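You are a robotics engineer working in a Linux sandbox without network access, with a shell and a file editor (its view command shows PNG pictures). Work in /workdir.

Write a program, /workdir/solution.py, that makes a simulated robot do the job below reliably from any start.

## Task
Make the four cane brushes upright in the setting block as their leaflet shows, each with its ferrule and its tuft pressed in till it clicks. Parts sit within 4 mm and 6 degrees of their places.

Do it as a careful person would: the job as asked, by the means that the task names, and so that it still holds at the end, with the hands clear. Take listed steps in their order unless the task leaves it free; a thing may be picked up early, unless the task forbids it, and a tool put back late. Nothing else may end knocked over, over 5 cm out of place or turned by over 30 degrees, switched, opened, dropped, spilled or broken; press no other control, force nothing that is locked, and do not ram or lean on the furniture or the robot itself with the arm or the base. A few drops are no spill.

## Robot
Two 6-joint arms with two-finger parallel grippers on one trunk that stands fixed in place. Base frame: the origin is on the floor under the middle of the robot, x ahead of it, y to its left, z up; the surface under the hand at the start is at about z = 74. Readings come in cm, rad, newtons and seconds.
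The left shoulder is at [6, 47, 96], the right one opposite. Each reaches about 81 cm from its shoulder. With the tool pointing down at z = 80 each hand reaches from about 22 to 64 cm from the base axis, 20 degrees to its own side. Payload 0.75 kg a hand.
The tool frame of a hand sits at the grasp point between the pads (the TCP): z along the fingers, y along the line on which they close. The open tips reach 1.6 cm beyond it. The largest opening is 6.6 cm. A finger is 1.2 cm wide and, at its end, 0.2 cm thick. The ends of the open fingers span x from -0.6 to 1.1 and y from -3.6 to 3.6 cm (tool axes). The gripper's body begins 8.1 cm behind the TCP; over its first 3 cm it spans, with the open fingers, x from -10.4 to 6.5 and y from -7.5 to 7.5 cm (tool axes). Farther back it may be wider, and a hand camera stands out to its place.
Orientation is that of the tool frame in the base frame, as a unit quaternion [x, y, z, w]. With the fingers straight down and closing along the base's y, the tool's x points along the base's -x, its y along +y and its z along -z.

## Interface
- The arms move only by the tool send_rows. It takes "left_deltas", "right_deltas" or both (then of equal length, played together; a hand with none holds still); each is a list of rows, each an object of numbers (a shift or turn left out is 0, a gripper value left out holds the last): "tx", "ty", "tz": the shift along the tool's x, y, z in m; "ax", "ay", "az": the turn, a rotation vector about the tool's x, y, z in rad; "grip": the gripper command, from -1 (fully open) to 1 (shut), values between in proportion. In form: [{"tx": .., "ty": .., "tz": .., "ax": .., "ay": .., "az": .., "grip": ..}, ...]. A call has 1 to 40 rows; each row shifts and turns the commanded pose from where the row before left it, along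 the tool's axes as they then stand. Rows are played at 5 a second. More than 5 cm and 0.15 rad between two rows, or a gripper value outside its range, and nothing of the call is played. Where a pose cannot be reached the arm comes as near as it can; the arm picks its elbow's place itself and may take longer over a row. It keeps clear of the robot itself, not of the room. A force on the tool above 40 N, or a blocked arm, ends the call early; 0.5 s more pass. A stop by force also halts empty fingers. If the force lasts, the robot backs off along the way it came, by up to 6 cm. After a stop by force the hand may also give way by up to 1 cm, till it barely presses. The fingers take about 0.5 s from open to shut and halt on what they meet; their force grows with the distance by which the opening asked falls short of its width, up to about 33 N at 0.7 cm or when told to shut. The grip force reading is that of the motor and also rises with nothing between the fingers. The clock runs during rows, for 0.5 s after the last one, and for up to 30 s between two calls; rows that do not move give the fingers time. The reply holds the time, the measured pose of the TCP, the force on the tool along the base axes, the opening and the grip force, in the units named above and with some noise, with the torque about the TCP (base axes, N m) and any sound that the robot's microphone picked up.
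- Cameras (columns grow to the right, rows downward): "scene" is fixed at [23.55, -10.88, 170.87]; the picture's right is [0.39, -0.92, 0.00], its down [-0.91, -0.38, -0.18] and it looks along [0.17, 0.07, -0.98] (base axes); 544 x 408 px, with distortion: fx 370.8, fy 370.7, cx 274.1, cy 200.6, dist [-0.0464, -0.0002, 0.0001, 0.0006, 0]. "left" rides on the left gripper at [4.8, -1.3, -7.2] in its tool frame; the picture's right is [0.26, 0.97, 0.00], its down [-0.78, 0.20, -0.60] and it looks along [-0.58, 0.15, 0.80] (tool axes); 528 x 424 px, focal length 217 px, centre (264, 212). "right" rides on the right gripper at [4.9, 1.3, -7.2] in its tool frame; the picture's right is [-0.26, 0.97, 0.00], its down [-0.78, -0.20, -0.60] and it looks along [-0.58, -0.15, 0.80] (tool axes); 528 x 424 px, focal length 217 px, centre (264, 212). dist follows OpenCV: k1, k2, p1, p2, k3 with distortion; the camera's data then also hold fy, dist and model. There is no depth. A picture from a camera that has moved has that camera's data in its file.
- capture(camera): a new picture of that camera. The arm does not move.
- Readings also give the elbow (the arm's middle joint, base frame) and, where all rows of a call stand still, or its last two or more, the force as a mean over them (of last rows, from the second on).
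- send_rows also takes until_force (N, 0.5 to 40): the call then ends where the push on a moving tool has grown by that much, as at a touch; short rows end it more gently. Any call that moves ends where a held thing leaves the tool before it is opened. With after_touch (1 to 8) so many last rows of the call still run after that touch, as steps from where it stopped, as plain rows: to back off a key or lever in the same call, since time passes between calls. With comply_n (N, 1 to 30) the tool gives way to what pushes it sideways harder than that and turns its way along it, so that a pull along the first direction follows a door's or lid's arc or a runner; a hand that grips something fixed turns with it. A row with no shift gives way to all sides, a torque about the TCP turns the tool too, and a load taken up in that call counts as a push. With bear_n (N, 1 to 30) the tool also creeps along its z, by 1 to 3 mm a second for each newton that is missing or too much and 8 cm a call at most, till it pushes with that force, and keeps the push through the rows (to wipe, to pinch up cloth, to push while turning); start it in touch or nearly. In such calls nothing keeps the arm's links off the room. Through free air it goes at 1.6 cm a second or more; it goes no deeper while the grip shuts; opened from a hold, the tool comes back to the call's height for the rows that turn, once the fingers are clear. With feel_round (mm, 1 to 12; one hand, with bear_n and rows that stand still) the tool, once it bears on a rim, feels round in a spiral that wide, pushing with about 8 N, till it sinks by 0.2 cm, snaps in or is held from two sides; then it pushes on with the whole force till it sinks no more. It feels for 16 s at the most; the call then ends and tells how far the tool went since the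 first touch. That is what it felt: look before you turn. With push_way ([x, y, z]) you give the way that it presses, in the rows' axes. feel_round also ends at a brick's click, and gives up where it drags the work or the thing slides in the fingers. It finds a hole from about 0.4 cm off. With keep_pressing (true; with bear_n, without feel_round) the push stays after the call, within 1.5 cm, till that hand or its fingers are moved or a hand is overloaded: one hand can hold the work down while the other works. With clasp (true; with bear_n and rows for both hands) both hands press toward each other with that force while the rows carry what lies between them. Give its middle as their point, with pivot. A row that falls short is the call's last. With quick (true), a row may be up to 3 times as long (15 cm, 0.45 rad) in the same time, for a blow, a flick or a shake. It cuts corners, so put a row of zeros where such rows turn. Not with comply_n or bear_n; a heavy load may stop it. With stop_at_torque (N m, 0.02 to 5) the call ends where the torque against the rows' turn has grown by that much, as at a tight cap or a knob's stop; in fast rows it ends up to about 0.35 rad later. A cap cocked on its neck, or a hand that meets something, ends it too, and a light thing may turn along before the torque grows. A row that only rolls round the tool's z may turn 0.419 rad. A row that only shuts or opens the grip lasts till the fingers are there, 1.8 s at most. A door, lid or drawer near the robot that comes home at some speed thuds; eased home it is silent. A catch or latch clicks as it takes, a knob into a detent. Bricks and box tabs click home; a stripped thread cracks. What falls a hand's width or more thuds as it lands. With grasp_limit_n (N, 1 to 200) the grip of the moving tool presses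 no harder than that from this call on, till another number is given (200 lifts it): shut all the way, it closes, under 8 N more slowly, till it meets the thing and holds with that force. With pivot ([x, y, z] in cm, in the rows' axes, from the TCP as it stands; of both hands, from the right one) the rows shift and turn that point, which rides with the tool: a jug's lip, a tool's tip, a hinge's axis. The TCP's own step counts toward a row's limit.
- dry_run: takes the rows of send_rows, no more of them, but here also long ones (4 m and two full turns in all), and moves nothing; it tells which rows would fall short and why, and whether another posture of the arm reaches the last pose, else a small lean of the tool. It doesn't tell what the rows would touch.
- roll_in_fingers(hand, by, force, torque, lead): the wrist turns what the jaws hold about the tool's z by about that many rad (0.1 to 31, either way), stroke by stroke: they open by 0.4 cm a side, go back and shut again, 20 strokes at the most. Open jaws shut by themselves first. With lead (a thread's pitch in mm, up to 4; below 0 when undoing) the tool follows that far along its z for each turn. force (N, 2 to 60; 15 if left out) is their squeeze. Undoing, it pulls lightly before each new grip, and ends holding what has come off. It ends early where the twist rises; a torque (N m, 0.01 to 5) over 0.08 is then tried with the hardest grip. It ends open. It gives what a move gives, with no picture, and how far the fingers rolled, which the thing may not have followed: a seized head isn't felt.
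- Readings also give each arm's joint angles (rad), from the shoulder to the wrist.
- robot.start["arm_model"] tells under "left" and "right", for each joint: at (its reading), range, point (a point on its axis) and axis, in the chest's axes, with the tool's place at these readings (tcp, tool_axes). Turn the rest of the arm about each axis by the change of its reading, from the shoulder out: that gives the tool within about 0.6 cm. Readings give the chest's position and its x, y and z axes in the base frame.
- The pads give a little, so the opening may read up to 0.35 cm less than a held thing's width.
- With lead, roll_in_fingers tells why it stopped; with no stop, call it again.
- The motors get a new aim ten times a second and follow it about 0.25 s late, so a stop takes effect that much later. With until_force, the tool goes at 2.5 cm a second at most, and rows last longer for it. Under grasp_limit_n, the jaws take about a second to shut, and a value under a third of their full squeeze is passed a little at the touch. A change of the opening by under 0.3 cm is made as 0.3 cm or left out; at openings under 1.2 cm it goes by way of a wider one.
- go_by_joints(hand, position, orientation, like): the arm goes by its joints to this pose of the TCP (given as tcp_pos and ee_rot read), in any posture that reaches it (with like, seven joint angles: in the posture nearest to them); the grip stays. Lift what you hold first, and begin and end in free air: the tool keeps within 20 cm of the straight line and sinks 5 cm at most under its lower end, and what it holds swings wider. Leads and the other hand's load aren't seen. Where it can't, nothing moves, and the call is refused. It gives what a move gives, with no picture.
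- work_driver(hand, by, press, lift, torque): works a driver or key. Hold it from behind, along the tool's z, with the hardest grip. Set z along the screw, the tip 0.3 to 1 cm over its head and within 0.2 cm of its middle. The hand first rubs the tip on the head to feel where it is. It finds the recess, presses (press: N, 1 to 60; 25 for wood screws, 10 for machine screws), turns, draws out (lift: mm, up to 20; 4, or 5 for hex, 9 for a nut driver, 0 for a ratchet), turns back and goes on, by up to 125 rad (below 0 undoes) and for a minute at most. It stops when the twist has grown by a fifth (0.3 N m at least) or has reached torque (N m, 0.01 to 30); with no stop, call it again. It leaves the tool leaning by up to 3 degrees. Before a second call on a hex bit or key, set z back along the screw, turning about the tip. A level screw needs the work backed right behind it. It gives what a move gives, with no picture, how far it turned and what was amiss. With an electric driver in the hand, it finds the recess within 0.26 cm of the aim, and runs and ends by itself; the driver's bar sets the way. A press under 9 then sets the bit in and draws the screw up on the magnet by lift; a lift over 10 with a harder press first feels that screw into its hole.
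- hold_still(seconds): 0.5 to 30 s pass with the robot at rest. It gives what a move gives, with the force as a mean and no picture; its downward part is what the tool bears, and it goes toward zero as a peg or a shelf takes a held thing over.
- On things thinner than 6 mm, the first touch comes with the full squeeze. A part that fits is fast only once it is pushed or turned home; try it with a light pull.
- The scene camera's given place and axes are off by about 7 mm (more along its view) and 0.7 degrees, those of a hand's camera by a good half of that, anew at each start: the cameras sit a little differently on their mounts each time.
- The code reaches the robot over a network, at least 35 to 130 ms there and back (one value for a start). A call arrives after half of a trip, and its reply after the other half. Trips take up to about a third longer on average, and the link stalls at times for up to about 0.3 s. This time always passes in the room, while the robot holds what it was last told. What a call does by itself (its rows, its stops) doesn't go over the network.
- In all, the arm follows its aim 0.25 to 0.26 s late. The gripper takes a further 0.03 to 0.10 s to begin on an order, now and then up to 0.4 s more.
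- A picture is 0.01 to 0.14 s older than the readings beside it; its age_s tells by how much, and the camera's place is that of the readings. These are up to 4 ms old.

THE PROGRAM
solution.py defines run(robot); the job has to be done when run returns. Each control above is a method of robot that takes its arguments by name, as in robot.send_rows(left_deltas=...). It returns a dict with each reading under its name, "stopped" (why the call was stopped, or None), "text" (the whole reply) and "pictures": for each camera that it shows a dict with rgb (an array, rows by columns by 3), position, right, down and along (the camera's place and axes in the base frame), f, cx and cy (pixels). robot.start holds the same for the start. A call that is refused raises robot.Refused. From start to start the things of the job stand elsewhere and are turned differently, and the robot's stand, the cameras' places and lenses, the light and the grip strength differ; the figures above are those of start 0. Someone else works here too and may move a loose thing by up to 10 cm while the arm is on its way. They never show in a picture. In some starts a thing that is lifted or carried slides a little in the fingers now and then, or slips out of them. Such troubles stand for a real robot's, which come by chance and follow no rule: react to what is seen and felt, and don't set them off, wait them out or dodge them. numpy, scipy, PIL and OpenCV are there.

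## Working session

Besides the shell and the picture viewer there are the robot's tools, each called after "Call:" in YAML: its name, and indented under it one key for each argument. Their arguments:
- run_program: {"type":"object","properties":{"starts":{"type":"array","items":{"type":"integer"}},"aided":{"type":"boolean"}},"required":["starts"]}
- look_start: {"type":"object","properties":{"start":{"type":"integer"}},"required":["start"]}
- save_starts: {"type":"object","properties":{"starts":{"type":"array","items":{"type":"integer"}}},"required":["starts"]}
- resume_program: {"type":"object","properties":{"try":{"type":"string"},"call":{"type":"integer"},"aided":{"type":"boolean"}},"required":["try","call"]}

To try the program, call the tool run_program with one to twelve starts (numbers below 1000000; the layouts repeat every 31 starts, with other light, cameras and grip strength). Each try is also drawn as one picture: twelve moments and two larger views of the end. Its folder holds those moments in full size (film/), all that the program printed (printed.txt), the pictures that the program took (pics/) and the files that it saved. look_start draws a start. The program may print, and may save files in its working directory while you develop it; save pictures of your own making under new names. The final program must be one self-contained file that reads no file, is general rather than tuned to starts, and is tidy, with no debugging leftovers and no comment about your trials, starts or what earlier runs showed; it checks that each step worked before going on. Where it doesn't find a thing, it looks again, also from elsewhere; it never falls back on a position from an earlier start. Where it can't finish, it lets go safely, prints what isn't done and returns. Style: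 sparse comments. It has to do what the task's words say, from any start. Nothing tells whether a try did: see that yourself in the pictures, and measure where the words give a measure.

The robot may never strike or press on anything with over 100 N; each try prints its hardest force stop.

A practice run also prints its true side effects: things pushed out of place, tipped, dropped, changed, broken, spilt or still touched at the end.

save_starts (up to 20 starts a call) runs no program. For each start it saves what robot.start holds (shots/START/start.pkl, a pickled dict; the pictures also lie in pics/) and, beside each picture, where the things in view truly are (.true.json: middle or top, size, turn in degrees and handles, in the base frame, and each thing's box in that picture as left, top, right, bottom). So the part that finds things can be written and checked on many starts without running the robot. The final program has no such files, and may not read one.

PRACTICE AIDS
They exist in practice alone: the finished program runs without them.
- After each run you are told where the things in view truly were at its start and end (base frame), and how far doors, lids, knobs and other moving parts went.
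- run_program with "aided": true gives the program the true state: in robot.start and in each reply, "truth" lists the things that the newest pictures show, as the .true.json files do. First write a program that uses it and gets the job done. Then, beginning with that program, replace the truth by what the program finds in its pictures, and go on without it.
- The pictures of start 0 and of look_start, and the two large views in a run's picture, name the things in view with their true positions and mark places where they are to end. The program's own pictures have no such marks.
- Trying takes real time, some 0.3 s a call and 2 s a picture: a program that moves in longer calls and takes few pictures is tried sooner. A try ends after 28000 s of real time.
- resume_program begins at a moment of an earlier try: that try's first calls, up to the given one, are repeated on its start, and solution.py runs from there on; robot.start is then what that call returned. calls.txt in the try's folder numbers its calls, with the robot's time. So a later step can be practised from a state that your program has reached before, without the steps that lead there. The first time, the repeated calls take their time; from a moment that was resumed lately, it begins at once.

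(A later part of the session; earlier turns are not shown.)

```bash
cd /workdir; cat src/f_job.py; cat dev/aided.py dev/x1.py dev/dbg.py
```

```text
# ---------------------------------------------------------------- the job

class Brush:
    def __init__(self, colour, hole):
        self.colour, self.hole, self.parts = colour, hole, {}

    def mouth(self, shape):
        """Where the foot of this kind of part goes in."""
        return self.hole + UP * (0 if shape is CANE else CANE.length - CANE.depth)


class Job:
    def __init__(self, robot):
        self.robot = robot
        self.left, self.right = Arm(robot, "left"), Arm(robot, "right")
        self.room = Room((self.left, self.right))
        self.brushes = []

    # ---- moving

    def travel(self, arm, T):
        for leg in self.room.route(arm, T):
            if norm(leg[-1] - leg[0]) > 0.01:
                arm.follow(leg[1:][::-2][::-1], 0.7 if arm.part else 1.0)
        arm.play([], rest=1)

    def park(self, arm):
        place = arm.pivots[0] * [0, 0.65, 0] + [36, 0, TABLE + 24]
        if norm(arm.T[:3, 3] - place) > 5:
            self.travel(arm, pose(pointing(arm.radial(place), 20), place))

    def close_in(self, arm, point, goal, aim, leeway, keenness, outward=False):
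        """Brings a point of the tool down to its place in goal, which aim looks for anew from each height."""
        self.travel(arm, shifted(goal, arm.descent(goal, keenness, outward)[0] * HOVER))
        goal = aim(HOVER)
        for attempt in range(4):
            way, progress = arm.descent(goal, keenness, outward)
            arm.straight(shifted(goal, way * HOVER), 0.4)
            arm.straight(shifted(goal, way * 3.2), 0.2)
            for height in (2.2, 1.2, 0.5, 0, 0):
                arm.creep(point, carry(goal, point) + way * height, progress)
                if height in (2.2, 0.5):
                    goal = aim(height)
                miss = carry(arm.T, point) - carry(goal, point)
                dbg('  cone', height, 'miss', miss - way * height, 'rot', (rotvec(arm.T @ inv(goal)) * 57.3).round(1), ((arm.command - arm.q) * 1000).round(), way if height > 2 else '')
                if not height and norm(miss * [1, 1, 0.4]) < leeway * (1 + 0.3 * attempt):
                    if norm(rotvec(inv(goal) @ arm.T)) < 0.06:
                        return progress
            arm.straight(shifted(arm.T, UP * 2.5), 0.3)
        raise Trouble(f"the {arm.side} hand does not get to its place")

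    # ---- seeing

    def sight(self, arm):
        """A view from the hand; where it shows the block, that corrects the model of the arm."""
        view, block = arm.look(), self.room.block
        doubt = max(4 / (1 + len(arm.sightings)), 1)
        if unit(view.eye - block[:3, 3])[2] > 0.22 and view.shows(view.project(carry(block, BLOCK.points))).sum() > 80:
            fit = Fit([view], BLOCK, block, doubt * np.repeat([0.012, 0.25], 3), about=view.T, search=2 + doubt)
            fit = Fit([view], BLOCK, fit.T, [0.05] * 3 + [1.0] * 3, reaches=(2, 2))
            dbg('  block', arm.side, 'sup %.2f n %d' % (fit.support, fit.count), np.degrees(rotvec(inv(block) @ fit.T)), (inv(block) @ fit.T)[:3, 3])
            if fit.support > 0.5 and fit.count > 60:
                arm.learn(inv(view.T) @ fit.T, block, fit.information)
                view.T = arm.T @ arm.mount
        return view

    def measure(self, part, views, guess, spread):
        fit = Fit(views, part.model, guess, spread, about=pose(None, carry(guess, UP * part.shape.hold)), search=4)
        dbg('  part', part, 'sup %.2f n %d' % (fit.support, fit.count), np.array(part.model.presence(views[-1], fit.T)), fit.x.round(1), fmt(fit.T), near(part.shape.name, part.middle))
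        if part.model.presence(views[-1], fit.T)[0] < 0.3:
            raise Trouble(f"the {part} is not where it was")
        part.T = fit.T

    def measure_held(self, arm, view):
        """Where the part lies in the fingers: about as it was taken, unless it has slid."""
        model, guess = arm.part.shape.model(arm.part.colour, held=True), arm.T @ arm.taken
        about = arm.T @ pose(None, TIP)
        fits = [Fit([view], model, guess, [0.01, tilt, 0.01, shift, 0.05, shift], about=about, search=search)
                for tilt, shift, search in ((0.015, 0.15, None), (0.02, 0.25, 4), (0.15, 0.55, 4))]
        best = int(np.argmax([fit.support - margin for fit, margin in zip(fits, (0, 0.05, 0.15))]))
        arm.part.T = fits[best].T
        arm.held = inv(arm.T) @ arm.part.T
        dbg('  held', arm.part, best, np.array([f.support for f in fits]), np.array(model.presence(view, arm.part.T)), arm.held[:3, 3], fmt(arm.part.T), near(arm.part.shape.name, arm.part.middle))
        if best:
            arm.taken = arm.held

    # ---- taking

    def grasp(self, arm, part, grip, spread):
        guess, views = part.T, []

        def aim(height):
            views.append(self.sight(arm))
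            self.measure(part, arm.updated(views[-3:]), guess, spread)
            return shifted(part.T @ grip, 0.05 * UP)
        arm.jaws(part.shape.opening)
        self.close_in(arm, TIP, part.T @ grip, aim, 0.3, 0.5)
        held = inv(arm.T) @ part.T
        arm.jaws(0)
        s = carry(inv(held), TIP)[2]
        dbg('gap', arm.gap, s)
        held[1, 3] -= carry(held, UP * s)[1]
        arm.part, arm.held, arm.taken = part, held, held

    def pick(self, arm, part, grip):
        lying = lean(part.T) > 45
        self.grasp(arm, part, grip, [0.01, 0.01, 0.04 if lying else 1e-4, 0.4, 0.4, 0.15])
        arm.straight(shifted(arm.T, UP * 4.5), 0.25, rest=1)
        self.measure_held(arm, arm.look())

    def let_go(self, arm):
        arm.part.T = arm.T @ arm.held
        arm.jaws(arm.gap + 1.5)
        arm.part = arm.held = None

    def hand_over(self, giver, taker, pitch):
        part = giver.part
        place = upright(carry(self.room.block, [-17, 10, 7]))
        level = giver.T @ giver.held
        _, grip = self.room.best_turn(giver, place, inv(giver.held), 1.8, self.room.obstacles(giver))
        grips = [pose(rot(UP * np.radians(r))) @ inv(giver.held) for r in range(0, 360, 8)]
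        grip = max(grips, key=lambda g: g[:3, 2] @ heading(giver.radial(place[:3, 3]) - 10))
        self.travel(giver, place @ grip)
        self.measure_held(giver, giver.look())
        cost, grip = self.room.best_turn(taker, part.T, grip_on(part.shape.hold, pitch), part.shape.opening,
                                         self.room.obstacles(taker, part))
        dbg('handover', cost, bearing((part.T @ grip)[:3, 2]), giver.q)
        self.grasp(taker, part, grip, [0.03, 0.03, 1e-4, 0.5, 0.5, 0.5])
        self.let_go(giver)
        giver.straight(giver.T @ pose(None, [0, 0, -6]), 0.5)
        self.measure_held(taker, taker.look())

    def fetch(self, part, brush):
        shape, room, right, left = part.shape, self.room, self.right, self.left
        seat = upright(brush.mouth(shape) - UP * shape.depth)
        around = room.obstacles(right)
        plans = []
        for pitch in range(25, 91, 5):
            cost, _ = room.best_turn(right, seat, grip_on(shape.hold, pitch), 2.8, around, shape.entry[0][0])
            if np.isfinite(cost):
                if shape is CANE:
                    plans.append((cost, pitch, None))
                else:
                    more, grip = room.best_turn(right, part.T, grip_on(shape.hold, pitch), shape.opening, room.obstacles(right, part))
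                    plans.append((cost + more, pitch, grip))
        dbg('plans', [(round(float(c), 1), p) for c, p, _ in plans])
        _, pitch, grip = min(plans, key=lambda p: p[0])
        if grip is None:
            plans = [room.best_turn(left, part.T, grip_on(3.7, p), shape.opening, room.obstacles(left, part)) for p in (75, 90, 105)]
            dbg('left', [round(float(p[0]), 1) for p in plans])
            self.pick(left, part, min(plans, key=lambda p: p[0])[1])
            self.hand_over(left, right, pitch)
        else:
            dbg('pick', pitch, bearing((part.T @ grip)[:3, 2]), right.posture(part.T @ grip))
            self.pick(right, part, grip)

    # ---- putting in

    def align(self, brush, earlier, helped):
        """Measures the held part and its socket; gives where the socket's mouth is for the right arm."""
        right, part = self.right, self.right.part
        shape, about = part.shape, pose(None, brush.mouth(part.shape))
        if shape is CANE:
            model, guess, sway = BLOCK, self.room.block, [0.004] * 3
        else:
            model, guess = socket_model(brush.colour, shape is TUFT), upright(brush.hole - UP * CANE.depth)
            sway = [0.015, 0.015, 1e-4]
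        mouth = carry(inv(guess), brush.mouth(shape))
        own = self.sight(right)
        self.measure_held(right, own)
        earlier.append(own.without(carry(part.T, shape.skin)))
        socket = Fit(right.updated(earlier[-3:]), model, guess, sway + [0.3, 0.3, 0.1], about=about, search=4)
        support = socket.support
        socket = Fit(earlier[-1:], model, socket.T, [0.002] * 3 + [0.06, 0.06, 0.02], about=about, reaches=(2, 2))
        found = carry(socket.T, mouth)
        dbg('  socket %.2f %.2f' % (support, socket.support), found - brush.mouth(shape), 'ERR own', err(part, brush, found))
        if support < 0.3:
            raise Trouble(f"the socket for the {part} is not to be seen")
        if not helped:
            return found
        other = self.sight(self.left)
        seen = Fit([other], model, socket.T, sway + [0.4] * 3, about=about, search=4)
        other.T = shifted(other.T, found - carry(seen.T, mouth))
        fingers = hand_points(round(right.gap, 1))
        nearer = (fingers[:, 2] > -8) & (fingers[:, 1] * carry(inv(right.T), other.eye)[1] > 0)
        beside = Fit([other.without(carry(right.T, fingers[nearer]))], shape.model(part.colour, held=True), part.T,
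                     [0.02, 0.02, 1e-4, 0.2, 0.2, 0.2], search=4)
        ray, look = unit(found - own.eye), unit(found - other.eye)
        flat, off = (v - look * (v @ look) for v in (ray, beside.T[:3, 3] - part.T[:3, 3]))
        slide = flat @ off / (flat @ flat + 0.1)
        dbg('  beside %.2f %.2f n %d' % (seen.support, beside.support, beside.count), 'slide %.2f' % slide, off - slide * flat, 'ERR two', err(part, brush, found - slide * ray), 'tilt', fmt(beside.T))
        agreed = min(seen.support, beside.support) > 0.35 and norm(off - slide * flat) < 0.17
        return found - slide * ray * agreed

    def watch(self, point, toward, slopes):
        """Brings the left camera to where it sees the point from the side, if it can."""
        try:
            self.left.jaws(0)
            self.travel(self.left, self.room.lookout(self.left, point, toward, (15, 18, 22, 26, 31), slopes))
            return True
        except Trouble:
            return False

    def enter(self, brush, seat, helped, offset):
        """Hooks the tilted part into its socket and rights it; gives the socket's mouth if it went in."""
        right, shape, views = self.right, self.right.part.shape, []
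        mouth = brush.mouth(shape)

        def waypoint(tilt, aside, depth):
            level = turn_onto((seat @ right.held)[:3, 2], UP) @ seat[:3, :3]
            low = unit(level @ rot(UP * roll_for(max(tilt, 1), right.held)) @ right.held[:3, 2] * [1, 1, 0])
            return placing(level @ rot(UP * roll_for(tilt, right.held)), right.held[:3, 3],
                           mouth + offset + low * aside - UP * depth)

        def aim(height):
            mouth[:] = self.align(brush, views, helped and height < HOVER)
            return waypoint(*shape.entry[0])
        progress = self.close_in(right, right.held[:3, 3], waypoint(*shape.entry[0]), aim, shape.leeway, 1, True)
        foot, free = right.held[:3, 3], right.trail
        trace = []
        for before, step in zip(shape.entry, shape.entry[1:]):
            roll, target = roll_for(step[0], right.held) - roll_for(before[0], right.held), carry(waypoint(*step), foot)
            lowest = carry(right.T @ pose(rot(UP * roll)), foot)[2] - 0.55 + right.trail - free
            right.creep(foot, np.r_[target[:2], max(target[2], lowest)], progress, roll)
            trace.append('%d,%d,%d/%d' % (*((carry(right.T, foot) - target) * 100), (right.trail - free) * 100))
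        depth = (mouth - carry(right.T, foot))[2]
        dbg('ENTRY', shape.name, shape.entry[0][0], offset, ' '.join(trace), 'D %.2f' % depth, right.reply['right_ft_force'][2], SNAP(self), near(shape.name, mouth), near('cane', brush.hole))
        return mouth if depth > 0.45 else None

    def press(self, mouth):
        """Sinks the entered part and pushes it home."""
        right, shape = self.right, self.right.part.shape
        foot, free = right.held[:3, 3], right.trail

        def depth():
            return (mouth - carry(right.T, foot))[2]
        while depth() < shape.depth + 0.3 and right.trail - free < 0.5:
            right.glide(0.3 * (mouth - carry(right.T, foot)) * [1, 1, 0] - 0.35 * UP)
            dbg('  sink', carry(right.T, foot) - mouth, 'lag %.2f' % (right.trail - free), right.reply['right_ft_force'])
        command, q, T, start, heard = right.command, right.q, right.T, depth(), ""
        for force in range(3, shape.push + 1, 3):
            if "click" in heard or depth() > shape.depth + 0.7:
                break
            sunk = right.posture(shifted(T, UP * (start - min(depth(), shape.depth))), q) - q
            heard += right.play([command + sunk + force * right.bearing_down(foot)], 0.3, rest=2)
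            dbg('  press', force, carry(right.T, foot) - mouth, right.reply['right_ft_force'], (rotvec(right.T @ inv(T)) * 57.3).round(1))
            if right.reply["right_ft_force"][2] > 32:
                break
        dbg('pressed', SNAP(self), near(shape.name, mouth), near('cane', mouth))
        right.play([right.q + right.lead(np.zeros(6), right.q)], 0.3, rest=1)
        return "click" in heard

    def insert(self, brush):
        right, room, part = self.right, self.room, self.right.part
        shape, mouth = part.shape, brush.mouth(part.shape)
        cost, grip = room.best_turn(right, upright(mouth - UP * shape.depth), inv(right.held), 2.8,
                                    room.obstacles(right), shape.entry[0][0])
        if grip is None:
            raise Trouble(f"the {part} cannot be put in as it is held")
        seat = upright(mouth) @ grip
        dbg('place', cost, bearing(seat[:3, 2]), right.posture(seat))
        self.travel(right, shifted(seat, right.descent(seat, 1, True)[0] * HOVER))
        helped = self.watch(mouth + UP, bearing(seat[:3, 2]) - 90, (30, 40, 50) if shape is CANE else (16, 24, 32))
        ahead = heading(bearing(seat[:3, 2]))
        for offset in (0, 0, 1, -1, 0, 2, -2):
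            found = self.enter(brush, seat, helped, ahead * offset * shape.leeway)
            if found is not None:
                break
            right.straight(shifted(right.T, UP * 3), 0.2)
        else:
            raise Trouble(f"the {part} does not go in")
        self.press(found)
        self.let_go(right)
        part.T, part.fixed, brush.parts[shape] = upright(mouth - UP * shape.depth), True, part
        right.straight(shifted(right.T, -3 * ahead + UP * 1.5), 0.3)
        dbg('done', part, SNAP(self), near(shape.name, mouth), near('cane', mouth))
def truth_pose(t,length):
    c=np.array(t['centre'],float)
    a=heading(t['yaw']+90) if t['tilt']>45 else UP
    return upright(c-a*length/2,a)
COL=dict(red='flax',blue='iris',black='pine',white='coconut')
def setup(robot):
    J=Job(robot); L,R=J.left,J.right
    L.anchor(pose(pointing(-20,0),[35,35,100])); R.anchor(pose(pointing(20,0),[35,-35,100]))
    B=find_block(View(robot.capture(camera='scene')['pictures']['scene']))
    if B is None: B=find_block(View(robot.start['pictures']['scene']))
    J.room.block=B; T0=list(DBG['truth']); DBG['B']=B
    W=B@inv(pose(None,[60.7,-8.0,BLOCK_TOP])); dbg('B',B[:3,3],bearing(B[:3,0]))
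    for t in T0:
        n=t['name']
        if 'bound' in n: J.room.parts.append(Part(CANE,n.split('-')[0],W@truth_pose(t,10.2)))
        elif 'ferrule' in n: J.room.parts.append(Part(FERRULE,'',W@truth_pose(t,1.8)))
        elif 'holder' in n: J.room.holder.append((W@pose(rot(UP*np.radians(t['yaw'])),t['centre']),np.array(t['size'])/2))
        elif 'tuft' in n: J.room.parts.append(Part(TUFT,n.split()[0],W@truth_pose(t,8.5)))
    for a in (L,R): dbg(a.calibrate(),(inv(a.given_mount)@a.mount)[:3,3],a.grey)
    for a,looks in ((R,[((-8,-6,17),35,30),((-18,0,20),15,5),((-8,-18,19),70,10),((-13,-8,20),-60,10),((-22,-20,23),0,5)]),(L,[((-8,8,15),-45,35),((-12,22,17),-70,0),((-18,20,21),-15,0)])):
        for p,yaw,th in looks:
            J.travel(a,B@pose(pointing(yaw,th),p)); v=J.sight(a); VIEWS[v.id].update(T=v.T.copy(),B=B,W=W)
        if a is R: J.park(R)
    J.brushes=[Brush(c,carry(B,[0,y,0])) for c,y in zip(COL,HOLES)]
    return J
def do(J,shape,b):
    dbg('=====',shape.name,b.colour)
    ps=[p for p in J.room.parts if p.shape is shape and not p.fixed and p.colour in ('',b.colour,COL[b.colour])]
    if shape is not CANE: J.park(J.left)
    J.fetch(min(ps,key=lambda p:p.middle[0]),b); J.insert(b)
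    if shape is CANE: J.park(J.right)
def run(robot):
    J=setup(robot)
    for shape,i in SEQ: do(J,shape,J.brushes[i])
SEQ=[(CANE,0),(FERRULE,0),(TUFT,0)]
def run(robot):
    J=setup(robot); k=int(robot.start['left_joint angles'][3]*1000+robot.start['pictures']['scene']['f']*10); i=k%4; m=k//4%4
    if m==0: TUFT.entry=[(0, 0, -0.4), (0, 0, -0.05), (0, 0, 0.3), (0, 0, 0.6), (0, 0, 0.9)]
    if m==1: TUFT.entry=[(20, -0.12, -0.45), (20, -0.15, -0.15), (20, -0.15, 0.1), (16, 0, 0.25), (9, 0.1, 0.5), (0, 0.1, 0.85)]
    for shape in (CANE,FERRULE,TUFT): do(J,shape,J.brushes[i])
import pickle, time, os
np.set_printoptions(precision=2,suppress=True,linewidth=200)
_F=open('dbg.txt','w')
DBG={'n':0,'truth':None,'t':0,'fits':[],'calls':0,'moves':[]}
def dbg(*a): print('%6.1f #%d'%(DBG['t'],DBG['calls']),*a,file=_F,flush=True)
def truth(name): return [t for t in (DBG['truth'] or []) if name in t['name']]
def tr(name): return [(t['name'][:8],t['centre'],t['yaw'],t['tilt']) for t in truth(name)]
_last=[None]
def fmt(T): return '%s/%s'%(T[:3,3],np.degrees(np.arcsin(T[:3,2])).round(1))
def near(name,p):
    t=tr(name); t=min(t,key=lambda t:norm(np.array(t[1])-p)) if t else None; return t and '<%s %d %d>'%t[1:]
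def SNAP(J): J.right.look(); return ''
def err(part,brush,found):
    t=truth(part.shape.name)
    if not t: return ''
    i=int(np.argmin([abs(carry(DBG['B'],[0,y,0])[1]-brush.hole[1]) for y in HOLES]))
    m=np.array([60.7,-8+HOLES[i],brush.mouth(part.shape)[2]]); rel=part.middle-found
    t=min(t,key=lambda t:norm(np.array(t['centre'])-m-rel)); return rel-(np.array(t['centre'])-m)
class EndOfLog(BaseException): pass
class Tap:
    def __init__(s,r,replay=None):
        s._r=r; s.Refused=r.Refused; s.log=[]; s.old=[]
        if replay:
            s.dir='/workdir/runs/'+replay[0]; D=pickle.load(open(s.dir+'/dbg.pkl','rb')); s.old=D['log'][:replay[1]]; s.start=D['start']
        else: s.start=r.start
        DBG['truth']=s.start.get('truth')
    def __getattr__(s,n):
        def g(**k):
            i=DBG['calls']
            if i<len(s.old):
                assert s.old[i][0]==n,('replay differs',i,n,s.old[i][0])
                r=dict(s.old[i][2])
                if 'refused' in r:
                    DBG['calls']+=1; s.log.append(s.old[i]); raise s.Refused(r['refused'])
                if n=='capture': r['pictures']={k['camera']:dict(r['pic'],rgb=cv2.imread(s.dir+'/v%04d.png'%(i+1))[...,::-1].copy())}
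            else:
                try: r=getattr(s._r,n)(**k)
                except s.Refused as e:
                    DBG['calls']+=1; s.log.append((n,k,{'refused':str(e)})); dbg('REFUSED',n,e); raise
            DBG['calls']+=1
            if r.get('truth') is not None: DBG['truth']=r['truth']
            DBG['t']=r.get('time_s',DBG['t'])
            extra=[l for l in r['text'].split('\n') if not l.startswith(('time_s','left_','right_','chest','left joints','right joints','taken'))]
            if extra: dbg('TEXT',n,extra)
            keep={a:b for a,b in r.items() if a!='pictures'}
            if n=='capture':
                DBG['pic']=p=r['pictures'][k['camera']]; keep['pic']={a:b for a,b in p.items() if a!='rgb'}
                cv2.imwrite('v%04d.png'%DBG['calls'],np.asarray(p['rgb'])[...,::-1])
                VIEWS[DBG['calls']]=dict(side=k['camera'],truth=DBG['truth'],pic=keep['pic'])
            s.log.append((n,k,keep))
            return r
        return g
_Fit=Fit
class Fit(_Fit):
    def __init__(s,views,outline,guess,spread,*a,**k):
        _Fit.__init__(s,views,outline,guess,spread,*a,**k); i=0
        for view,uv in zip(views,getattr(s,'traces',[])):
            DBG['fits'].append(dict(id=view.id,uv=uv,w=s.weight[i:i+len(uv)],T=s.T,VT=view.T.copy(),guess=guess,sup=s.support,x=s.x,k=(type(outline).__name__,len(uv)))); i+=len(uv)
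_vi=View.__init__
def _v(self,*a,**k):
    _vi(self,*a,**k); self.id=DBG['calls']
View.__init__=_v
_look=Arm.look
VIEWS={}
def look(self,*a,**k):
    v=_look(self,*a,**k)
    VIEWS[v.id].update(T=v.T.copy(),mount=self.mount,gap=self.gap,q=self.q.copy(),grey=self.grey)
    return v
Arm.look=look
_play=Arm.play
def play(self,commands,*a,**k):
    q0,c0=self.q.copy(),self.command.copy()
    try: return _play(self,commands,*a,**k)
    finally: DBG['moves'].append(dict(n=DBG['calls'],side=self.side,q0=q0,c0=c0,cs=np.array(commands),q=self.q.copy(),c=self.command.copy(),T=self.T))
Arm.play=play
_run=run
def run(robot):
    tap=Tap(robot,globals().get('REPLAY'))
    try: _run(tap)
    except Exception as e:
        import traceback; dbg(traceback.format_exc()[-900:]); print('CRASH',repr(e))
    finally: pickle.dump(dict(views=VIEWS,fits=DBG['fits'],log=tap.log,start=tap.start,moves=DBG['moves']),open('dbg.pkl','wb'))
```

```bash
cd /workdir; for s in 3 9 19 10 13 4 6 8; do echo "== $s"; grep -E "ENTRY cane" runs/028_start$s/dbg.txt | cut -c1-170; done
```

```text
== 3
 132.7 #90 ENTRY cane 0 [0. 0. 0.] 2,0,3/2 7,3,10/12 25,4,6/17 33,1,17/31 D 0.73 4.3  <[60.8, -11.0, 81.2] -124 1> <[60.8, -11.0, 81.2] -124 1>
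== 9
 139.7 #91 ENTRY cane 0 [ 0. -0.  0.] 5,14,24/21 2,14,21/13 13,16,47/47 21,14,74/48 D 0.16 4.5  <[60.8, -16.9, 81.8] -119 1> <[60.8, -16.9, 81.8] -119 1>
 161.2 #110 ENTRY cane 0 [ 0. -0.  0.] 15,14,25/23 8,11,20/10 12,12,38/39 23,13,71/54 D 0.19 4.0  <[60.8, -16.9, 81.8] -118 0> <[60.8, -16.9, 81.8] -118 0>
 182.8 #129 ENTRY cane 0 [ 0.12 -0.    0.  ] 6,3,2/1 24,15,34/32 37,22,62/48 41,23,92/48 D -0.03 4.1  <[61.2, -16.8, 81.9] -118 1> <[61.2, -16.8, 81.9] -118 1>
 204.1 #148 ENTRY cane 0 [-0.12  0.   -0.  ] 6,9,6/3 7,9,1/2 9,8,9/9 22,10,29/35 D 0.61 5.2  <[60.8, -16.9, 81.3] -118 0> <[60.8, -16.9, 81.3] -118 0>
== 19
 142.6 #90 ENTRY cane 0 [0. 0. 0.] 1,8,8/8 7,7,18/26 0,2,6/12 6,4,13/25 D 0.76 4.0  <[60.6, 1.0, 81.2] -160 1> <[60.6, 1.0, 81.2] -160 1>
== 10
 158.8 #102 ENTRY cane 0 [0. 0. 0.] -3,-10,-7/-6 3,-1,3/-1 5,5,10/8 3,4,-16/-6 D 1.07 4.6  <[60.6, 1.0, 80.9] -137 1> <[60.6, 1.0, 80.9] -137 1>
== 13
 148.5 #101 ENTRY cane 0 [0. 0. 0.] -3,12,1/0 3,13,15/15 11,15,43/51 15,16,72/52 D 0.17 6.4  <[60.7, -4.9, 81.8] -150 1> <[60.7, -4.9, 81.8] -150 1>
 170.0 #120 ENTRY cane 0 [0. 0. 0.] 6,10,16/15 7,14,19/22 13,17,45/49 19,19,78/56 D 0.11 5.9  <[60.7, -4.8, 81.9] -150 2> <[60.7, -4.8, 81.9] -150 2>
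 191.2 #139 ENTRY cane 0 [0.12 0.03 0.  ] 8,12,21/21 2,6,14/11 9,9,43/52 10,9,72/52 D 0.18 6.2  <[60.8, -4.9, 81.8] -150 1> <[60.8, -4.9, 81.8] -150 1>
 229.6 #171 ENTRY cane 0 [-0.12 -0.03 -0.  ] -6,-2,4/4 13,6,18/22 26,2,31/37 22,0,30/22 D 0.59 3.7  <[60.6, -5.0, 81.4] -150 1> <[60.6, -5.0, 81.4] -150 1>
== 4
 140.4 #92 ENTRY cane 0 [ 0. -0.  0.] 13,7,29/27 13,10,44/32 9,8,48/26 12,9,77/51 D 0.12 6.3  <[60.7, -10.9, 81.8] -132 2> <[60.7, -10.9, 81.8] -132 2>
 161.7 #111 ENTRY cane 0 [ 0. -0.  0.] -1,6,6/4 11,18,22/25 18,17,52/51 21,16,82/51 D 0.07 4.6  <[60.8, -10.8, 81.9] -132 2> <[60.8, -10.8, 81.9] -132 2>
 183.2 #130 ENTRY cane 0 [ 0.12 -0.    0.  ] 7,0,7/5 21,2,24/27 28,8,50/48 31,10,81/52 D 0.09 5.7  <[61.0, -10.9, 81.9] -133 2> <[61.0, -10.9, 81.9] -133 2>
 239.0 #174 ENTRY cane 0 [-0.12  0.   -0.  ] 0,5,5/4 13,15,27/29 15,8,37/32 16,6,66/50 D 0.24 5.5  <[60.6, -10.9, 81.8] -132 1> <[60.6, -10.9, 81.8] -132 1>
 262.4 #194 ENTRY cane 0 [ 0. -0.  0.] 0,5,0/0 4,8,18/16 6,7,44/48 7,7,74/52 D 0.15 5.1  <[60.7, -11.0, 81.8] -132 1> <[60.7, -11.0, 81.8] -132 1>
 285.2 #213 ENTRY cane 0 [ 0.24 -0.    0.  ] 9,2,9/8 21,11,21/27 29,19,51/51 30,20,81/50 D 0.08 3.1  <[61.2, -10.8, 81.9] -132 1> <[61.2, -10.8, 81.9] -132 1>
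 307.9 #232 ENTRY cane 0 [-0.24  0.   -0.  ] 2,-2,1/0 6,2,12/11 12,2,3/13 13,-3,-7/3 D 0.97 3.3  <[60.6, -11.0, 81.0] -133 1> <[60.6, -11.0, 81.0] -133 1>
== 6
 137.8 #90 ENTRY cane 0 [ 0. -0.  0.] 12,2,5/2 23,14,24/23 33,15,55/50 37,16,86/50 D 0.03 4.9  <[60.9, -16.8, 81.9] -169 1> <[60.9, -16.8, 81.9] -169 1>
 160.9 #109 ENTRY cane 0 [ 0. -0.  0.] -11,-14,-11/-13 0,-7,-10/-25 -1,-7,0/-26 1,0,-12/-39 D 1.03 2.6  <[60.6, -16.9, 81.0] -167 1> <[60.6, -16.9, 81.0] -167 1>
== 8
 148.6 #100 ENTRY cane 0 [0. 0. 0.] 19,30,35/35 26,37,72/56 23,37,98/54 19,31,115/43 D -0.25 2.6  <[60.9, 1.2, 82.1] -114 1> <[60.9, 1.2, 82.1] -114 1>
 201.9 #143 ENTRY cane 0 [0. 0. 0.] -4,0,1/2 -12,10,-16/-12 -7,8,-4/-14 4,17,28/15 D 0.61 3.4  <[60.8, 1.0, 81.3] -115 0> <[60.8, 1.0, 81.3] -115 0>
```

```bash
cd /workdir; awk '/===== tuft/{f=1} f' runs/028_start10/dbg.txt | cut -c1-220
```

```text
 259.5 #168 ===== tuft red
 265.2 #170 plans [(inf, 45), (8.6, 50), (6.6, 55), (5.6, 60), (5.6, 65), (inf, 70), (inf, 75), (inf, 80), (inf, 85), (inf, 90)]
 265.2 #170 pick 60 79.6208124485289 [-0.03  0.7   1.98 -1.67 -1.06  0.53]
 281.9 #176   part flax tuft sup 0.39 n 25 [0.53 1.  ] [ 0.2  0.3  0.  -0.6 -0.   2.2] [ 46.28 -29.88  75.07]/[ 0.2 -0.1 89.8] <[46.8, -29.9, 79.0] -102 0>
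 285.9 #180   part flax tuft sup 0.32 n 42 [0.65 1.  ] [ 0.3 -0.1  0.  -0.7 -0.4  1.3] [ 46.25 -30.04  74.94]/[-0.1 -0.2 89.8] <[46.8, -29.9, 79.0] -102 0>
 285.9 #180   cone 2.2 miss [ 0.07 -0.03  0.11] rot [-0.2  0.   0.4] [  9. -13.  -4.  13.   3.  -4.] [-0.   -0.06  1.  ]
 287.6 #181   cone 1.2 miss [-0.09  0.16  0.08] rot [-0.1  0.2  0.5] [  5. -10.  -6.  12.   1.  -7.] 
 288.9 #183   part flax tuft sup 0.28 n 56 [0.54 1.  ] [ 0.7 -0.1 -0.  -0.7 -0.6  1.3] [ 46.22 -30.09  74.94]/[-0.  -0.4 89.6] <[46.8, -29.9, 79.0] -102 0>
 288.9 #183   cone 0.5 miss [-0.13  0.1  -0.14] rot [-0.3  0.3  0.6] [  7. -12.  -9.  12.   2.  -2.] 
 290.3 #184   cone 0 miss [-0.01  0.2   0.11] rot [-0.2  0.2  0.6] [  4.  -9. -10.   7.   0.  -1.] 
 291.7 #185 gap 1.55 2.6541040641968756
 293.9 #187   held flax tuft 0 [0.56 0.55 0.55] [0.66 0.74] [2.73 0.07 2.17] [ 45.73 -30.08  78.86]/[ 1.  -1.  88.6] <[46.3, -29.8, 83.1] -102 1>
 293.9 #187 place 1.9082476448331902 16.277745038148765 [ 0.84  0.98  0.91 -1.03  0.53  1.26]
 316.8 #197   held flax tuft 0 [0.65 0.66 0.66] [0.56 0.76] [2.72 0.05 2.28] [60.26 -0.32 89.74]/[  3.6 -19.2  70.4] <[61.0, -1.7, 93.7] -177 20>
 316.8 #197   socket 0.71 0.68 [ 0.04  0.11 -0.12] ERR own [-0.43 -0.05  0.16]
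 321.3 #201   held flax tuft 0 [0.61 0.59 0.63] [0.57 0.76] [2.7  0.05 2.32] [60.63  0.54 87.29]/[  3.2 -20.   69.8] <[61.3, -0.9, 91.3] -177 21>
 321.3 #201   socket 0.65 0.69 [ 0.1   0.1  -0.17] ERR own [-0.45 -0.04  0.14]
 321.3 #202   block left sup 0.68 n 160 [-0.02 -0.09  0.  ] [ 0.01 -0.02  0.02]
 321.3 #202   beside 0.71 0.51 n 43 slide 0.32 [-0.    0.02 -0.06] ERR two [-0.17 -0.01 -0.02] tilt [60.86  0.72 87.11]/[  5.2 -19.4  69.9]
 321.3 #202   cone 2.2 miss [ 0.27  0.04 -0.16] rot [ 0.3 -0.3  0.1] [  4. -10. -22.   4.   1.  -4.] [-0.03 -0.28  1.  ]
 324.1 #203   cone 1.2 miss [0.21 0.1  0.5 ] rot [ 0.9 -0.9  0.2] [  6.  -6. -19.   9.   7. -11.] 
 325.5 #205   held flax tuft 0 [0.55 0.57 0.56] [0.57 0.76] [2.68 0.04 2.33] [60.49  1.11 85.73]/[  2.5 -20.4  69.5] <[61.1, -0.3, 89.7] -177 21>
 325.5 #205   socket 0.57 0.60 [ 0.05  0.09 -0.13] ERR own [-0.39 -0.09  0.13]
 325.5 #206   block left sup 0.69 n 161 [ 0.01 -0.13 -0.04] [0.   0.   0.02]
 325.5 #206   beside 0.68 0.54 n 48 slide 0.28 [-0.05  0.05 -0.19] ERR two [-0.13 -0.08  0.02] tilt [60.65  1.33 85.48]/[  4.  -19.7  69.9]
 325.5 #206   cone 0.5 miss [-0.14  0.11  0.1 ] rot [ 0.7 -1.2  0.2] [  5.  -9. -15.   9.   4. -10.] 
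 328.3 #207   cone 0 miss [-0.19 -0.08 -0.18] rot [ 0.5 -0.9  0.2] [  5.  -5. -24.   5.   5.  -7.] 
 329.6 #208   cone 0 miss [-0.12  0.15 -0.26] rot [ 0.7 -0.7  0.1] [  4.  -9. -23.   7.   7. -16.] 
 336.1 #213   held flax tuft 0 [0.62 0.62 0.63] [0.58 0.76] [2.7  0.05 2.3 ] [60.47  0.56 87.15]/[  3.4 -19.9  69.7] <[61.1, -0.8, 91.1] -177 21>
 336.1 #213   socket 0.63 0.72 [ 0.08  0.11 -0.13] ERR own [-0.37 -0.13  0.18]
 336.1 #214   block left sup 0.70 n 163 [ 0.01 -0.18  0.02] [-0.04  0.06  0.02]
 336.1 #214   beside 0.71 0.52 n 45 slide 0.31 [-0.01  0.02 -0.07] ERR two [-0.11 -0.1   0.02] tilt [60.67  0.84 87.01]/[  5.6 -19.6  69.5]
 336.1 #214   cone 2.2 miss [ 0.13  0.05 -0.32] rot [ 0.3 -0.3  0.4] [  2. -10. -21.   4.   0.  -4.] [-0.03 -0.28  1.  ]
 339.1 #215   cone 1.2 miss [ 0.08 -0.07  0.27] rot [ 0.5 -0.5  0.4] [  4.  -5. -24.   5.   2.  -5.] 
 340.5 #217   held flax tuft 0 [0.57 0.55 0.58] [0.59 0.76] [2.68 0.05 2.32] [60.42  0.97 85.53]/[  3.2 -20.   69.7] <[61.1, -0.4, 89.5] -177 21>
 340.5 #217   socket 0.58 0.60 [ 0.06  0.1  -0.1 ] ERR own [-0.41 -0.12  0.11]
 340.5 #218   block left sup 0.70 n 165 [ 0.01 -0.07 -0.05] [-0.02 -0.02 -0.02]
 340.5 #218   beside 0.69 0.55 n 49 slide 0.27 [-0.06  0.05 -0.21] ERR two [-0.16 -0.1   0.  ] tilt [60.59  1.12 85.24]/[  5.  -19.5  69.8]
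 340.5 #218   cone 0.5 miss [-0.22 -0.04 -0.13] rot [ 0.4 -0.4  0.4] [  4. -10. -22.   2.   3.  -2.] 
 343.3 #219   cone 0 miss [-0.09  0.01  0.02] rot [ 0.4 -0.5  0.5] [  4.  -6. -29.   9.   6.  -9.] 
 351.8 #225 ENTRY tuft 20 [0. 0. 0.] 2,6,3/4 13,15,29/34 19,26,42/56 15,19,64/63 -5,14,98/58 D -0.14 3.0  <[60.9, 1.1, 89.0] -166 1> <[60.7, 1.0, 79.7] -135 1>
 357.9 #229   held flax tuft 0 [0.64 0.64 0.63] [0.57 0.76] [2.71 0.05 2.28] [60.17 -0.57 89.71]/[  4.3 -19.3  70.2] <[60.9, -2.0, 93.7] -177 20>
 357.9 #229   socket 0.77 0.76 [ 0.06  0.07 -0.16] ERR own [-0.39  0.03  0.17]
 362.2 #233   held flax tuft 0 [0.62 0.61 0.62] [0.59 0.76] [2.69 0.05 2.33] [60.61  0.64 87.17]/[  3.1 -20.2  69.6] <[61.2, -0.8, 91.1] -177 21>
 362.2 #233   socket 0.61 0.71 [ 0.04  0.05 -0.13] ERR own [-0.32 -0.    0.18]
 362.2 #234   block left sup 0.69 n 164 [-0.04 -0.14 -0.03] [0.01 0.03 0.01]
 362.2 #234   beside 0.69 0.54 n 46 slide 0.32 [-0.07  0.04 -0.17] ERR two [-0.04  0.02  0.02] tilt [60.79  0.79 86.87]/[  5.2 -19.7  69.6]
 362.2 #234   cone 2.2 miss [ 0.04  0.17 -0.15] rot [ 0.5 -0.7  0.5] [  2. -14. -13.   2.  -0.  -3.] [-0.03 -0.28  1.  ]
 365.1 #235   cone 1.2 miss [0.12 0.01 0.5 ] rot [ 0.9 -1.1  0.3] [  3.  -9. -12.   7.  -0.  -9.] 
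 366.6 #237   held flax tuft 0 [0.59 0.6  0.65] [0.61 0.76] [2.68 0.04 2.34] [60.61  0.96 85.5 ]/[  2.5 -20.5  69.4] <[61.2, -0.5, 89.5] -177 21>
 366.6 #237   socket 0.60 0.60 [ 0.01  0.06 -0.12] ERR own [-0.34 -0.01  0.1 ]
 366.6 #238   block left sup 0.68 n 162 [-0.03  0.07 -0.04] [0.   0.02 0.02]
 366.6 #238   beside 0.60 0.55 n 51 slide 0.25 [0.03 0.01 0.01] ERR two [-0.1 -0.   0. ] tilt [60.88  0.96 85.4 ]/[  4.  -20.   69.5]
 366.6 #238   cone 0.5 miss [ 0.25  0.01 -0.23] rot [ 0.8 -1.3  0.4] [  2. -11. -11.   4.  -1.  -7.] 
 369.1 #239   cone 0 miss [0.05 0.12 0.06] rot [ 1.  -1.3  0.5] [  2. -10. -11.   5.   3.  -8.] 
 370.2 #240   cone 0 miss [0.03 0.1  0.01] rot [ 0.9 -1.3  0.5] [  2.  -9. -12.   2.   2.  -5.] 
 376.9 #245   held flax tuft 0 [0.59 0.6  0.62] [0.58 0.76] [2.67 0.04 2.36] [60.28  0.6  87.37]/[  3.4 -20.3  69.4] <[60.9, -0.8, 91.3] -177 21>
 376.9 #245   socket 0.64 0.71 [ 0.04  0.07 -0.13] ERR own [-0.33 -0.07  0.17]
 376.9 #246   block left sup 0.66 n 157 [-0.04 -0.26  0.01] [ 0.01 -0.01  0.01]
 376.9 #246   beside 0.71 0.54 n 46 slide 0.32 [-0.05  0.03 -0.14] ERR two [-0.05 -0.05  0.01] tilt [60.47  0.81 87.11]/[  4.8 -20.   69.4]
 376.9 #246   cone 2.2 miss [-0.01  0.15 -0.12] rot [ 0.7 -0.3  0.4] [  2. -11. -20.   8.   3. -12.] [-0.03 -0.29  1.  ]
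 379.9 #247   cone 1.2 miss [ 0.07 -0.05 -0.11] rot [ 0.7 -0.2  0.3] [  3. -14. -17.   5.   2. -10.] 
 381.1 #249   held flax tuft 0 [0.57 0.54 0.55] [0.59 0.76] [2.68 0.05 2.34] [60.38  0.94 85.81]/[  3.3 -20.4  69.3] <[61.0, -0.5, 89.8] -177 21>
 381.1 #249   socket 0.62 0.63 [ 0.04  0.06 -0.11] ERR own [-0.34 -0.03  0.1 ]
 381.1 #250   block left sup 0.67 n 161 [-0.01 -0.3  -0.02] [ 0.01 -0.06 -0.02]
 381.1 #250   beside 0.69 0.41 n 38 slide 0.17 [ 0.03 -0.    0.03] ERR two [-0.18 -0.02  0.03] tilt [60.57  0.94 85.78]/[  6.2 -19.5  69.4]
 381.1 #250   cone 0.5 miss [-0.08 -0.01  0.1 ] rot [ 0.7 -0.4  0.2] [  4. -15. -16.  10.   3. -15.] 
 383.9 #251   cone 0 miss [-0.06 -0.05 -0.02] rot [ 0.7 -0.2  0.3] [  4. -13. -19.   4.   4.  -9.] 
 392.4 #257 ENTRY tuft 20 [0. 0. 0.] -1,-5,5/6 0,-4,-3/3 4,7,3/6 3,7,23/28 4,2,14/16 D 0.71 3.2  <[60.9, 0.9, 88.3] -166 1> <[60.8, 1.0, 79.7] -134 1>
 393.6 #258   sink [ 0.09 -0.07 -1.05] lag 0.06 [-5.6, -8.1, 4.2]
 394.6 #259   sink [ 0.12  0.05 -1.07] lag 0.39 [-1.5, -1.9, 5.0]
 395.8 #260   sink [ 0.17  0.06 -1.15] lag 0.67 [-3.4, -3.8, 4.4]
 397.3 #261   press 3 [ 0.16  0.1  -1.21] [-8.3, -10.2, 7.9] [-0.1  0.1 -0.3]
 398.7 #262   press 6 [ 0.18  0.15 -1.23] [2.0, 2.2, 11.6] [-0.1 -0.2 -0. ]
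 400.1 #263   press 9 [ 0.2   0.14 -1.29] [-1.4, -1.3, 14.4] [-0.  -0.3 -0.2]
 401.6 #264 TEXT send_rows ['heard: snap']
 401.6 #264   press 12 [ 0.19  0.14 -1.41] [-6.6, -8.9, 18.1] [-0.2 -0.2 -0.1]
 403.0 #265   press 15 [ 0.19  0.04 -1.48] [-8.7, -10.1, 22.0] [-0.2 -0.  -0.4]
 404.4 #266   press 18 [ 0.14  0.01 -1.93] [-6.2, -8.4, 23.1] [-0.1  0.2 -0.5]
 405.8 #267   press 21 [ 0.14  0.01 -1.96] [-6.8, -8.7, 25.6] [-0.1  0.2 -0.6]
 407.2 #268   press 24 [ 0.11  0.06 -1.96] [-5.4, -6.1, 29.3] [-0.4  0.2 -0.2]
 408.7 #269   press 27 [ 0.12  0.05 -1.98] [-3.5, -3.5, 34.7] [-0.1  0.3 -0.4]
 408.7 #270 pressed  <[60.8, 1.0, 87.6] -167 1> <[60.8, 1.0, 79.7] -136 1>
 415.5 #274 done flax tuft  <[60.7, 1.0, 87.7] -167 0> <[60.7, 1.0, 79.7] -136 0>
```

```bash
cd /workdir; grep -l feel_round dev/*.py old/*/*.py old/*.py 2>/dev/null; grep -n "feel_round" dev/*.py old/*/*.py old/*.py 2>/dev/null | cut -c1-220 | head; grep -l "feel_round" runs/*/calls.txt | head -20; ls old; ls runs | sed 's/_start.*//' | uniq -c | tr '\n' ' '
```

```text
src1
src2
src_026
      1 003       1 004       1 005       3 006       1 007       1 008       1 009       1 010       1 011       1 012       1 013       1 014       1 015       2 016       4 017       3 018       2 019       1 020       2 021       2 022       2 023       1 024       2 025       3 026      12 027       8 028       1 off 
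```

```bash
cd /workdir; for s in 9 4; do echo "== $s"; awk '/===== cane/{f=1} /===== ferrule/{f=0} f' runs/028_start$s/dbg.txt | grep -vE "block|held" | head -42 | tail -32 | cut -c1-200; done
```

```text
== 9
  67.5 #42 gap 1.73 3.687717757349833
  81.0 #49 handover 0.3481220142652397 47.537794465593876 [ 0.83  0.72  1.95 -0.18 -1.13  0.06]
  87.3 #53   part white cane sup 0.44 n 48 [0.42 1.  ] [-0.5 -0.4  0.   0.6  0.2  0.1] [44.72  2.34 84.01]/[-0.8  1.2 88.6] <[44.0, 2.0, 89.1] -71 1>
  92.2 #57   part white cane sup 0.41 n 91 [0.49 1.  ] [-0.6 -0.3  0.   0.7  0.2 -0. ] [44.74  2.34 83.97]/[-0.7  1.2 88.6] <[44.0, 2.0, 89.1] -71 1>
  92.2 #57   cone 2.2 miss [ 0.15 -0.15  0.11] rot [-0.1 -0.2 -0. ] [ 2. -9. -6.  3. -1.  1.] [ 0.06 -0.05  1.  ]
  94.4 #58   cone 1.2 miss [ 0.17 -0.11  0.18] rot [-0.  -0.2 -0.2] [ 6. -8. -2.  1. -4.  4.] 
  95.8 #60   part white cane sup 0.41 n 137 [0.47 1.  ] [-0.6 -0.2 -0.   0.7  0.2 -0.1] [44.76  2.34 83.93]/[-0.5  1.3 88.6] <[44.0, 2.0, 89.1] -71 1>
  95.8 #60   cone 0.5 miss [-0.05 -0.06 -0.03] rot [ 0.  -0.4 -0.2] [ 5. -8. -6.  2. -1.  3.] 
  97.9 #61   cone 0 miss [-0.06  0.01 -0.05] rot [-0.1 -0.3 -0.2] [ 5. -9. -4.  0. -4.  4.] 
  99.3 #62 gap 1.78 7.002954041444374
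 102.6 #65 place 0.5276427532163449 -1.6667154066186107 [ 0.6   0.81  1.11 -0.42  0.83  0.78]
 121.2 #75   socket 0.80 0.85 [-0.01  0.03  0.07] ERR own [-0.11  0.    0.06]
 125.8 #79   socket 0.84 0.86 [-0.03  0.04  0.07] ERR own [-0.04  0.01 -0.05]
 125.8 #80   beside 0.82 0.63 n 38 slide 0.03 [-0.05  0.   -0.03] ERR two [0.07 0.01 0.03] tilt [ 61.26 -17.13  79.93]/[-0.6 -0.3 89.3]
 125.8 #80   cone 2.2 miss [0.44 0.28 0.53] rot [ 0.7 -0.7  0.2] [  5. -12.   3.  -7.  -8.  11.] [-0.18 -0.32  1.  ]
 129.6 #81   cone 1.2 miss [0.13 0.27 0.1 ] rot [ 0.8 -0.8  0.2] [ 3. -7. -5. -7. -4.  8.] 
 130.8 #83   socket 0.83 0.87 [-0.02  0.01  0.04] ERR own [0.   0.02 0.02]
 130.8 #84   beside 0.79 0.54 n 33 slide 0.02 [-0.05  0.   -0.03] ERR two [0.01 0.02 0.01] tilt [ 61.17 -16.92  77.52]/[-0.   0.1 89.9]
 130.8 #84   cone 0.5 miss [ 0.06 -0.1  -0.19] rot [ 0.2 -0.6 -0. ] [  3. -12.  -4.  -2.  -7.   5.] 
 134.4 #85   cone 0 miss [-0.23 -0.27 -0.41] rot [-0.1 -0.1 -0.1] [  4. -14. -12.  -4.  -7.   7.] 
 135.6 #86   cone 0 miss [0.04 0.03 0.03] rot [ 0.1 -0.3 -0.4] [  4. -12. -15.  -1.  -3.  -2.] 
 139.7 #91 ENTRY cane 0 [ 0. -0.  0.] 5,14,24/21 2,14,21/13 13,16,47/47 21,14,74/48 D 0.16 4.5  <[60.8, -16.9, 81.8] -119 1> <[60.8, -16.9, 81.8] -119 1>
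 144.1 #95   socket 0.86 0.87 [-0.01 -0.01  0.02] ERR own [-0.04  0.09  0.04]
 148.8 #99   socket 0.87 0.90 [-0.01 -0.01  0.04] ERR own [-0.05  0.08 -0.01]
 148.8 #100   beside 0.80 0.63 n 39 slide -0.01 [ 0.03 -0.    0.02] ERR two [-0.06 -0.02 -0.  ] tilt [ 60.96 -17.43  79.23]/[-0.2  0.3 89.7]
 148.8 #100   cone 2.2 miss [ 0.06  0.01 -0.2 ] rot [ 0.2 -0.1 -0. ] [  4.  -9. -22.  -1.  -4.   2.] [-0.19 -0.32  1.  ]
 152.1 #101   cone 1.2 miss [0.06 0.02 0.11] rot [ 0.4 -0.2 -0. ] [  4.  -8. -21.  -3.  -3.   3.] 
 153.3 #103   socket 0.85 0.87 [-0.01  0.    0.03] ERR own [ 0.02  0.03 -0.07]
 153.3 #104   beside 0.80 0.52 n 32 slide 0.09 [ 0.    0.01 -0.01] ERR two [-0.04  0.03 -0.04] tilt [ 61.14 -16.9   77.6 ]/[ 0.4 -0.1 89.5]
 153.3 #104   cone 0.5 miss [-0.03 -0.09 -0.14] rot [ 0.3 -0.1 -0.1] [  5.  -7. -24.  -4.  -2.   3.] 
 157.1 #105   cone 0 miss [0.03 0.08 0.05] rot [ 0.4 -0.2  0. ] [  4.  -7. -23.  -5.   1.   5.] 
 161.2 #110 ENTRY cane 0 [ 0. -0.  0.] 15,14,25/23 8,11,20/10 12,12,38/39 23,13,71/54 D 0.19 4.0  <[60.8, -16.9, 81.8] -118 0> <[60.8, -16.9, 81.8] -118 0>
== 4
  66.2 #42 gap 1.76 3.780468543591415
  83.7 #50 handover 0.19755675129403572 48.46482995863381 [ 0.71  0.89  1.84 -0.29 -1.44  0.04]
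  90.5 #55   part black cane sup 0.47 n 47 [0.56 0.86] [-0.  -0.4 -0.  -0.   0.   0.5] [42.51  1.7  84.02]/[-0.8 -0.2 89.2] <[43.9, 2.1, 89.0] -84 1>
  95.2 #59   part black cane sup 0.43 n 91 [0.54 1.  ] [-0.3 -0.1 -0.   0.1  0.1  0.3] [42.49  1.68 83.91]/[-0.3  0.2 89.6] <[43.9, 2.1, 89.0] -84 1>
  95.2 #59   cone 2.2 miss [-0.15 -0.11 -0.  ] rot [ 0.5 -0.4 -0.2] [  5.  -3. -17.  -4.   3.   3.] [ 0.06 -0.04  1.  ]
  97.1 #60   cone 1.2 miss [ 0.09  0.01 -0.01] rot [ 0.3 -0.4 -0.2] [ 6. -7. -8. -5. -3.  4.] 
  98.2 #62   part black cane sup 0.37 n 120 [0.56 1.  ] [-0.3 -0.2 -0.   0.   0.2  0.2] [42.49  1.69 83.89]/[-0.4  0.2 89.6] <[43.9, 2.1, 89.0] -84 1>
  98.2 #62   cone 0.5 miss [0.05 0.05 0.24] rot [ 0.5 -0.5 -0.2] [ 6. -6. -4. -7. -5.  7.] 
 100.2 #63   cone 0 miss [ 0.02 -0.07 -0.05] rot [ 0.4 -0.5 -0.2] [ 7. -6. -5. -9. -5. 10.] 
 101.5 #64 gap 1.73 6.99661319678461
 104.6 #67 place 0.527135720045135 -0.6858576363587853 [ 0.7   0.9   0.97 -0.53  0.85  0.96]
 123.8 #77   socket 0.82 0.80 [ 0.04 -0.01 -0.02] ERR own [ 0.06 -0.01  0.01]
 128.2 #81   socket 0.78 0.83 [-0.    0.    0.01] ERR own [ 0.02  0.03 -0.02]
 128.2 #82   beside 0.72 0.66 n 40 slide 0.02 [0.02 0.   0.01] ERR two [ 0.03  0.03 -0.04] tilt [ 58.95 -12.41  79.39]/[-0.3 -1.3 88.7]
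 128.2 #82   cone 2.2 miss [0.01 0.05 0.06] rot [ 0.4 -0.5  0.1] [  7.  -6. -27.  -6.   4.   4.] [-0.11 -0.31  1.  ]
 131.8 #83   cone 1.2 miss [-0.01 -0.08 -0.08] rot [ 0.3 -0.4  0.1] [  7.  -8. -25.  -7.   3.   7.] 
 132.9 #85   socket 0.72 0.85 [-0.01 -0.01 -0.  ] ERR own [0.03 0.01 0.  ]
 132.9 #86   beside 0.70 0.60 n 38 slide 0.03 [-0.02  0.   -0.01] ERR two [ 0.05  0.   -0.02] tilt [ 59.15 -11.76  77.81]/[ 0. -1. 89.]
 132.9 #86   cone 0.5 miss [0.09 0.11 0.18] rot [0.6 0.1 0.2] [  7.  -8. -20. -10.   3.  10.] 
 136.6 #87   cone 0 miss [ 0.06  0.03 -0.07] rot [ 0.3 -0.   0. ] [  5. -14. -14.  -4.  -3.   4.] 
 140.4 #92 ENTRY cane 0 [ 0. -0.  0.] 13,7,29/27 13,10,44/32 9,8,48/26 12,9,77/51 D 0.12 6.3  <[60.7, -10.9, 81.8] -132 2> <[60.7, -10.9, 81.8] -132 2>
 145.0 #96   socket 0.84 0.84 [-0.   -0.01 -0.04] ERR own [ 0.05 -0.02 -0.02]
 149.5 #100   socket 0.79 0.87 [ 0.   -0.01 -0.  ] ERR own [ 0.01 -0.01 -0.05]
 149.5 #101   beside 0.73 0.71 n 43 slide 0.02 [0.01 0.   0.  ] ERR two [ 0.02 -0.01  0.03] tilt [ 58.96 -12.51  79.42]/[-0.6 -1.1 88.7]
 149.5 #101   cone 2.2 miss [ 0.01 -0.01  0.13] rot [ 0.2 -0.7  0.2] [  5.  -7. -21.  -4.  -0.   6.] [-0.11 -0.31  1.  ]
 153.1 #102   cone 1.2 miss [ 0.03 -0.19  0.03] rot [ 0.1 -0.7  0.2] [  8.  -4. -26.  -4.   3.   9.] 
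 154.3 #104   socket 0.76 0.84 [-0.01  0.01  0.02] ERR own [-0.01  0.05 -0.05]
 154.3 #105   beside 0.70 0.61 n 38 slide -0.01 [-0.02  0.   -0.02] ERR two [-0.02 -0.05 -0.04] tilt [ 58.93 -11.87  77.49]/[-0.1 -0.6 89.4]
 154.3 #105   cone 0.5 miss [-0.14  0.03 -0.14] rot [ 0.2 -0.3  0.2] [  6.  -5. -27.  -7.   2.   9.] 
 157.8 #106   cone 0 miss [ 0.04  0.08 -0.04] rot [ 0.2 -0.4  0.3] [  5.  -8. -23.  -6.   3.   9.] 
 161.7 #111 ENTRY cane 0 [ 0. -0.  0.] -1,6,6/4 11,18,22/25 18,17,52/51 21,16,82/51 D 0.07 4.6  <[60.8, -10.8, 81.9] -132 2> <[60.8, -10.8, 81.9] -132 2>
 166.2 #115   socket 0.85 0.86 [-0.01 -0.02 -0.02] ERR own [ 0.03 -0.   -0.02]
```

```bash
cd /workdir; grep -rl "feel" runs --include=*.txt --include=*.py --include=*.pkl | head -20; sed -n 85,92p runs/028_start9/calls.txt | cut -c1-200; ls runs/028_start9 | grep -v png; grep -rn "bear_n" dev old | cut -c1-200 | head
```

```text
runs/027_start30/dbg.pkl
runs/020_start4/solution.py
runs/020_start4/dbg.pkl
runs/006_start4/log.pkl
runs/027_start8/dbg.pkl
runs/028_start8/dbg.pkl
85 134.4 s send_rows
86 135.6 s send_rows
87 136.7 s send_rows
88 137.7 s send_rows
89 138.7 s send_rows
90 139.7 s send_rows
91 139.8 s capture
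92 142.3 s send_rows
calls.txt
dbg.pkl
dbg.txt
film
pics
printed.txt
solution.py
```

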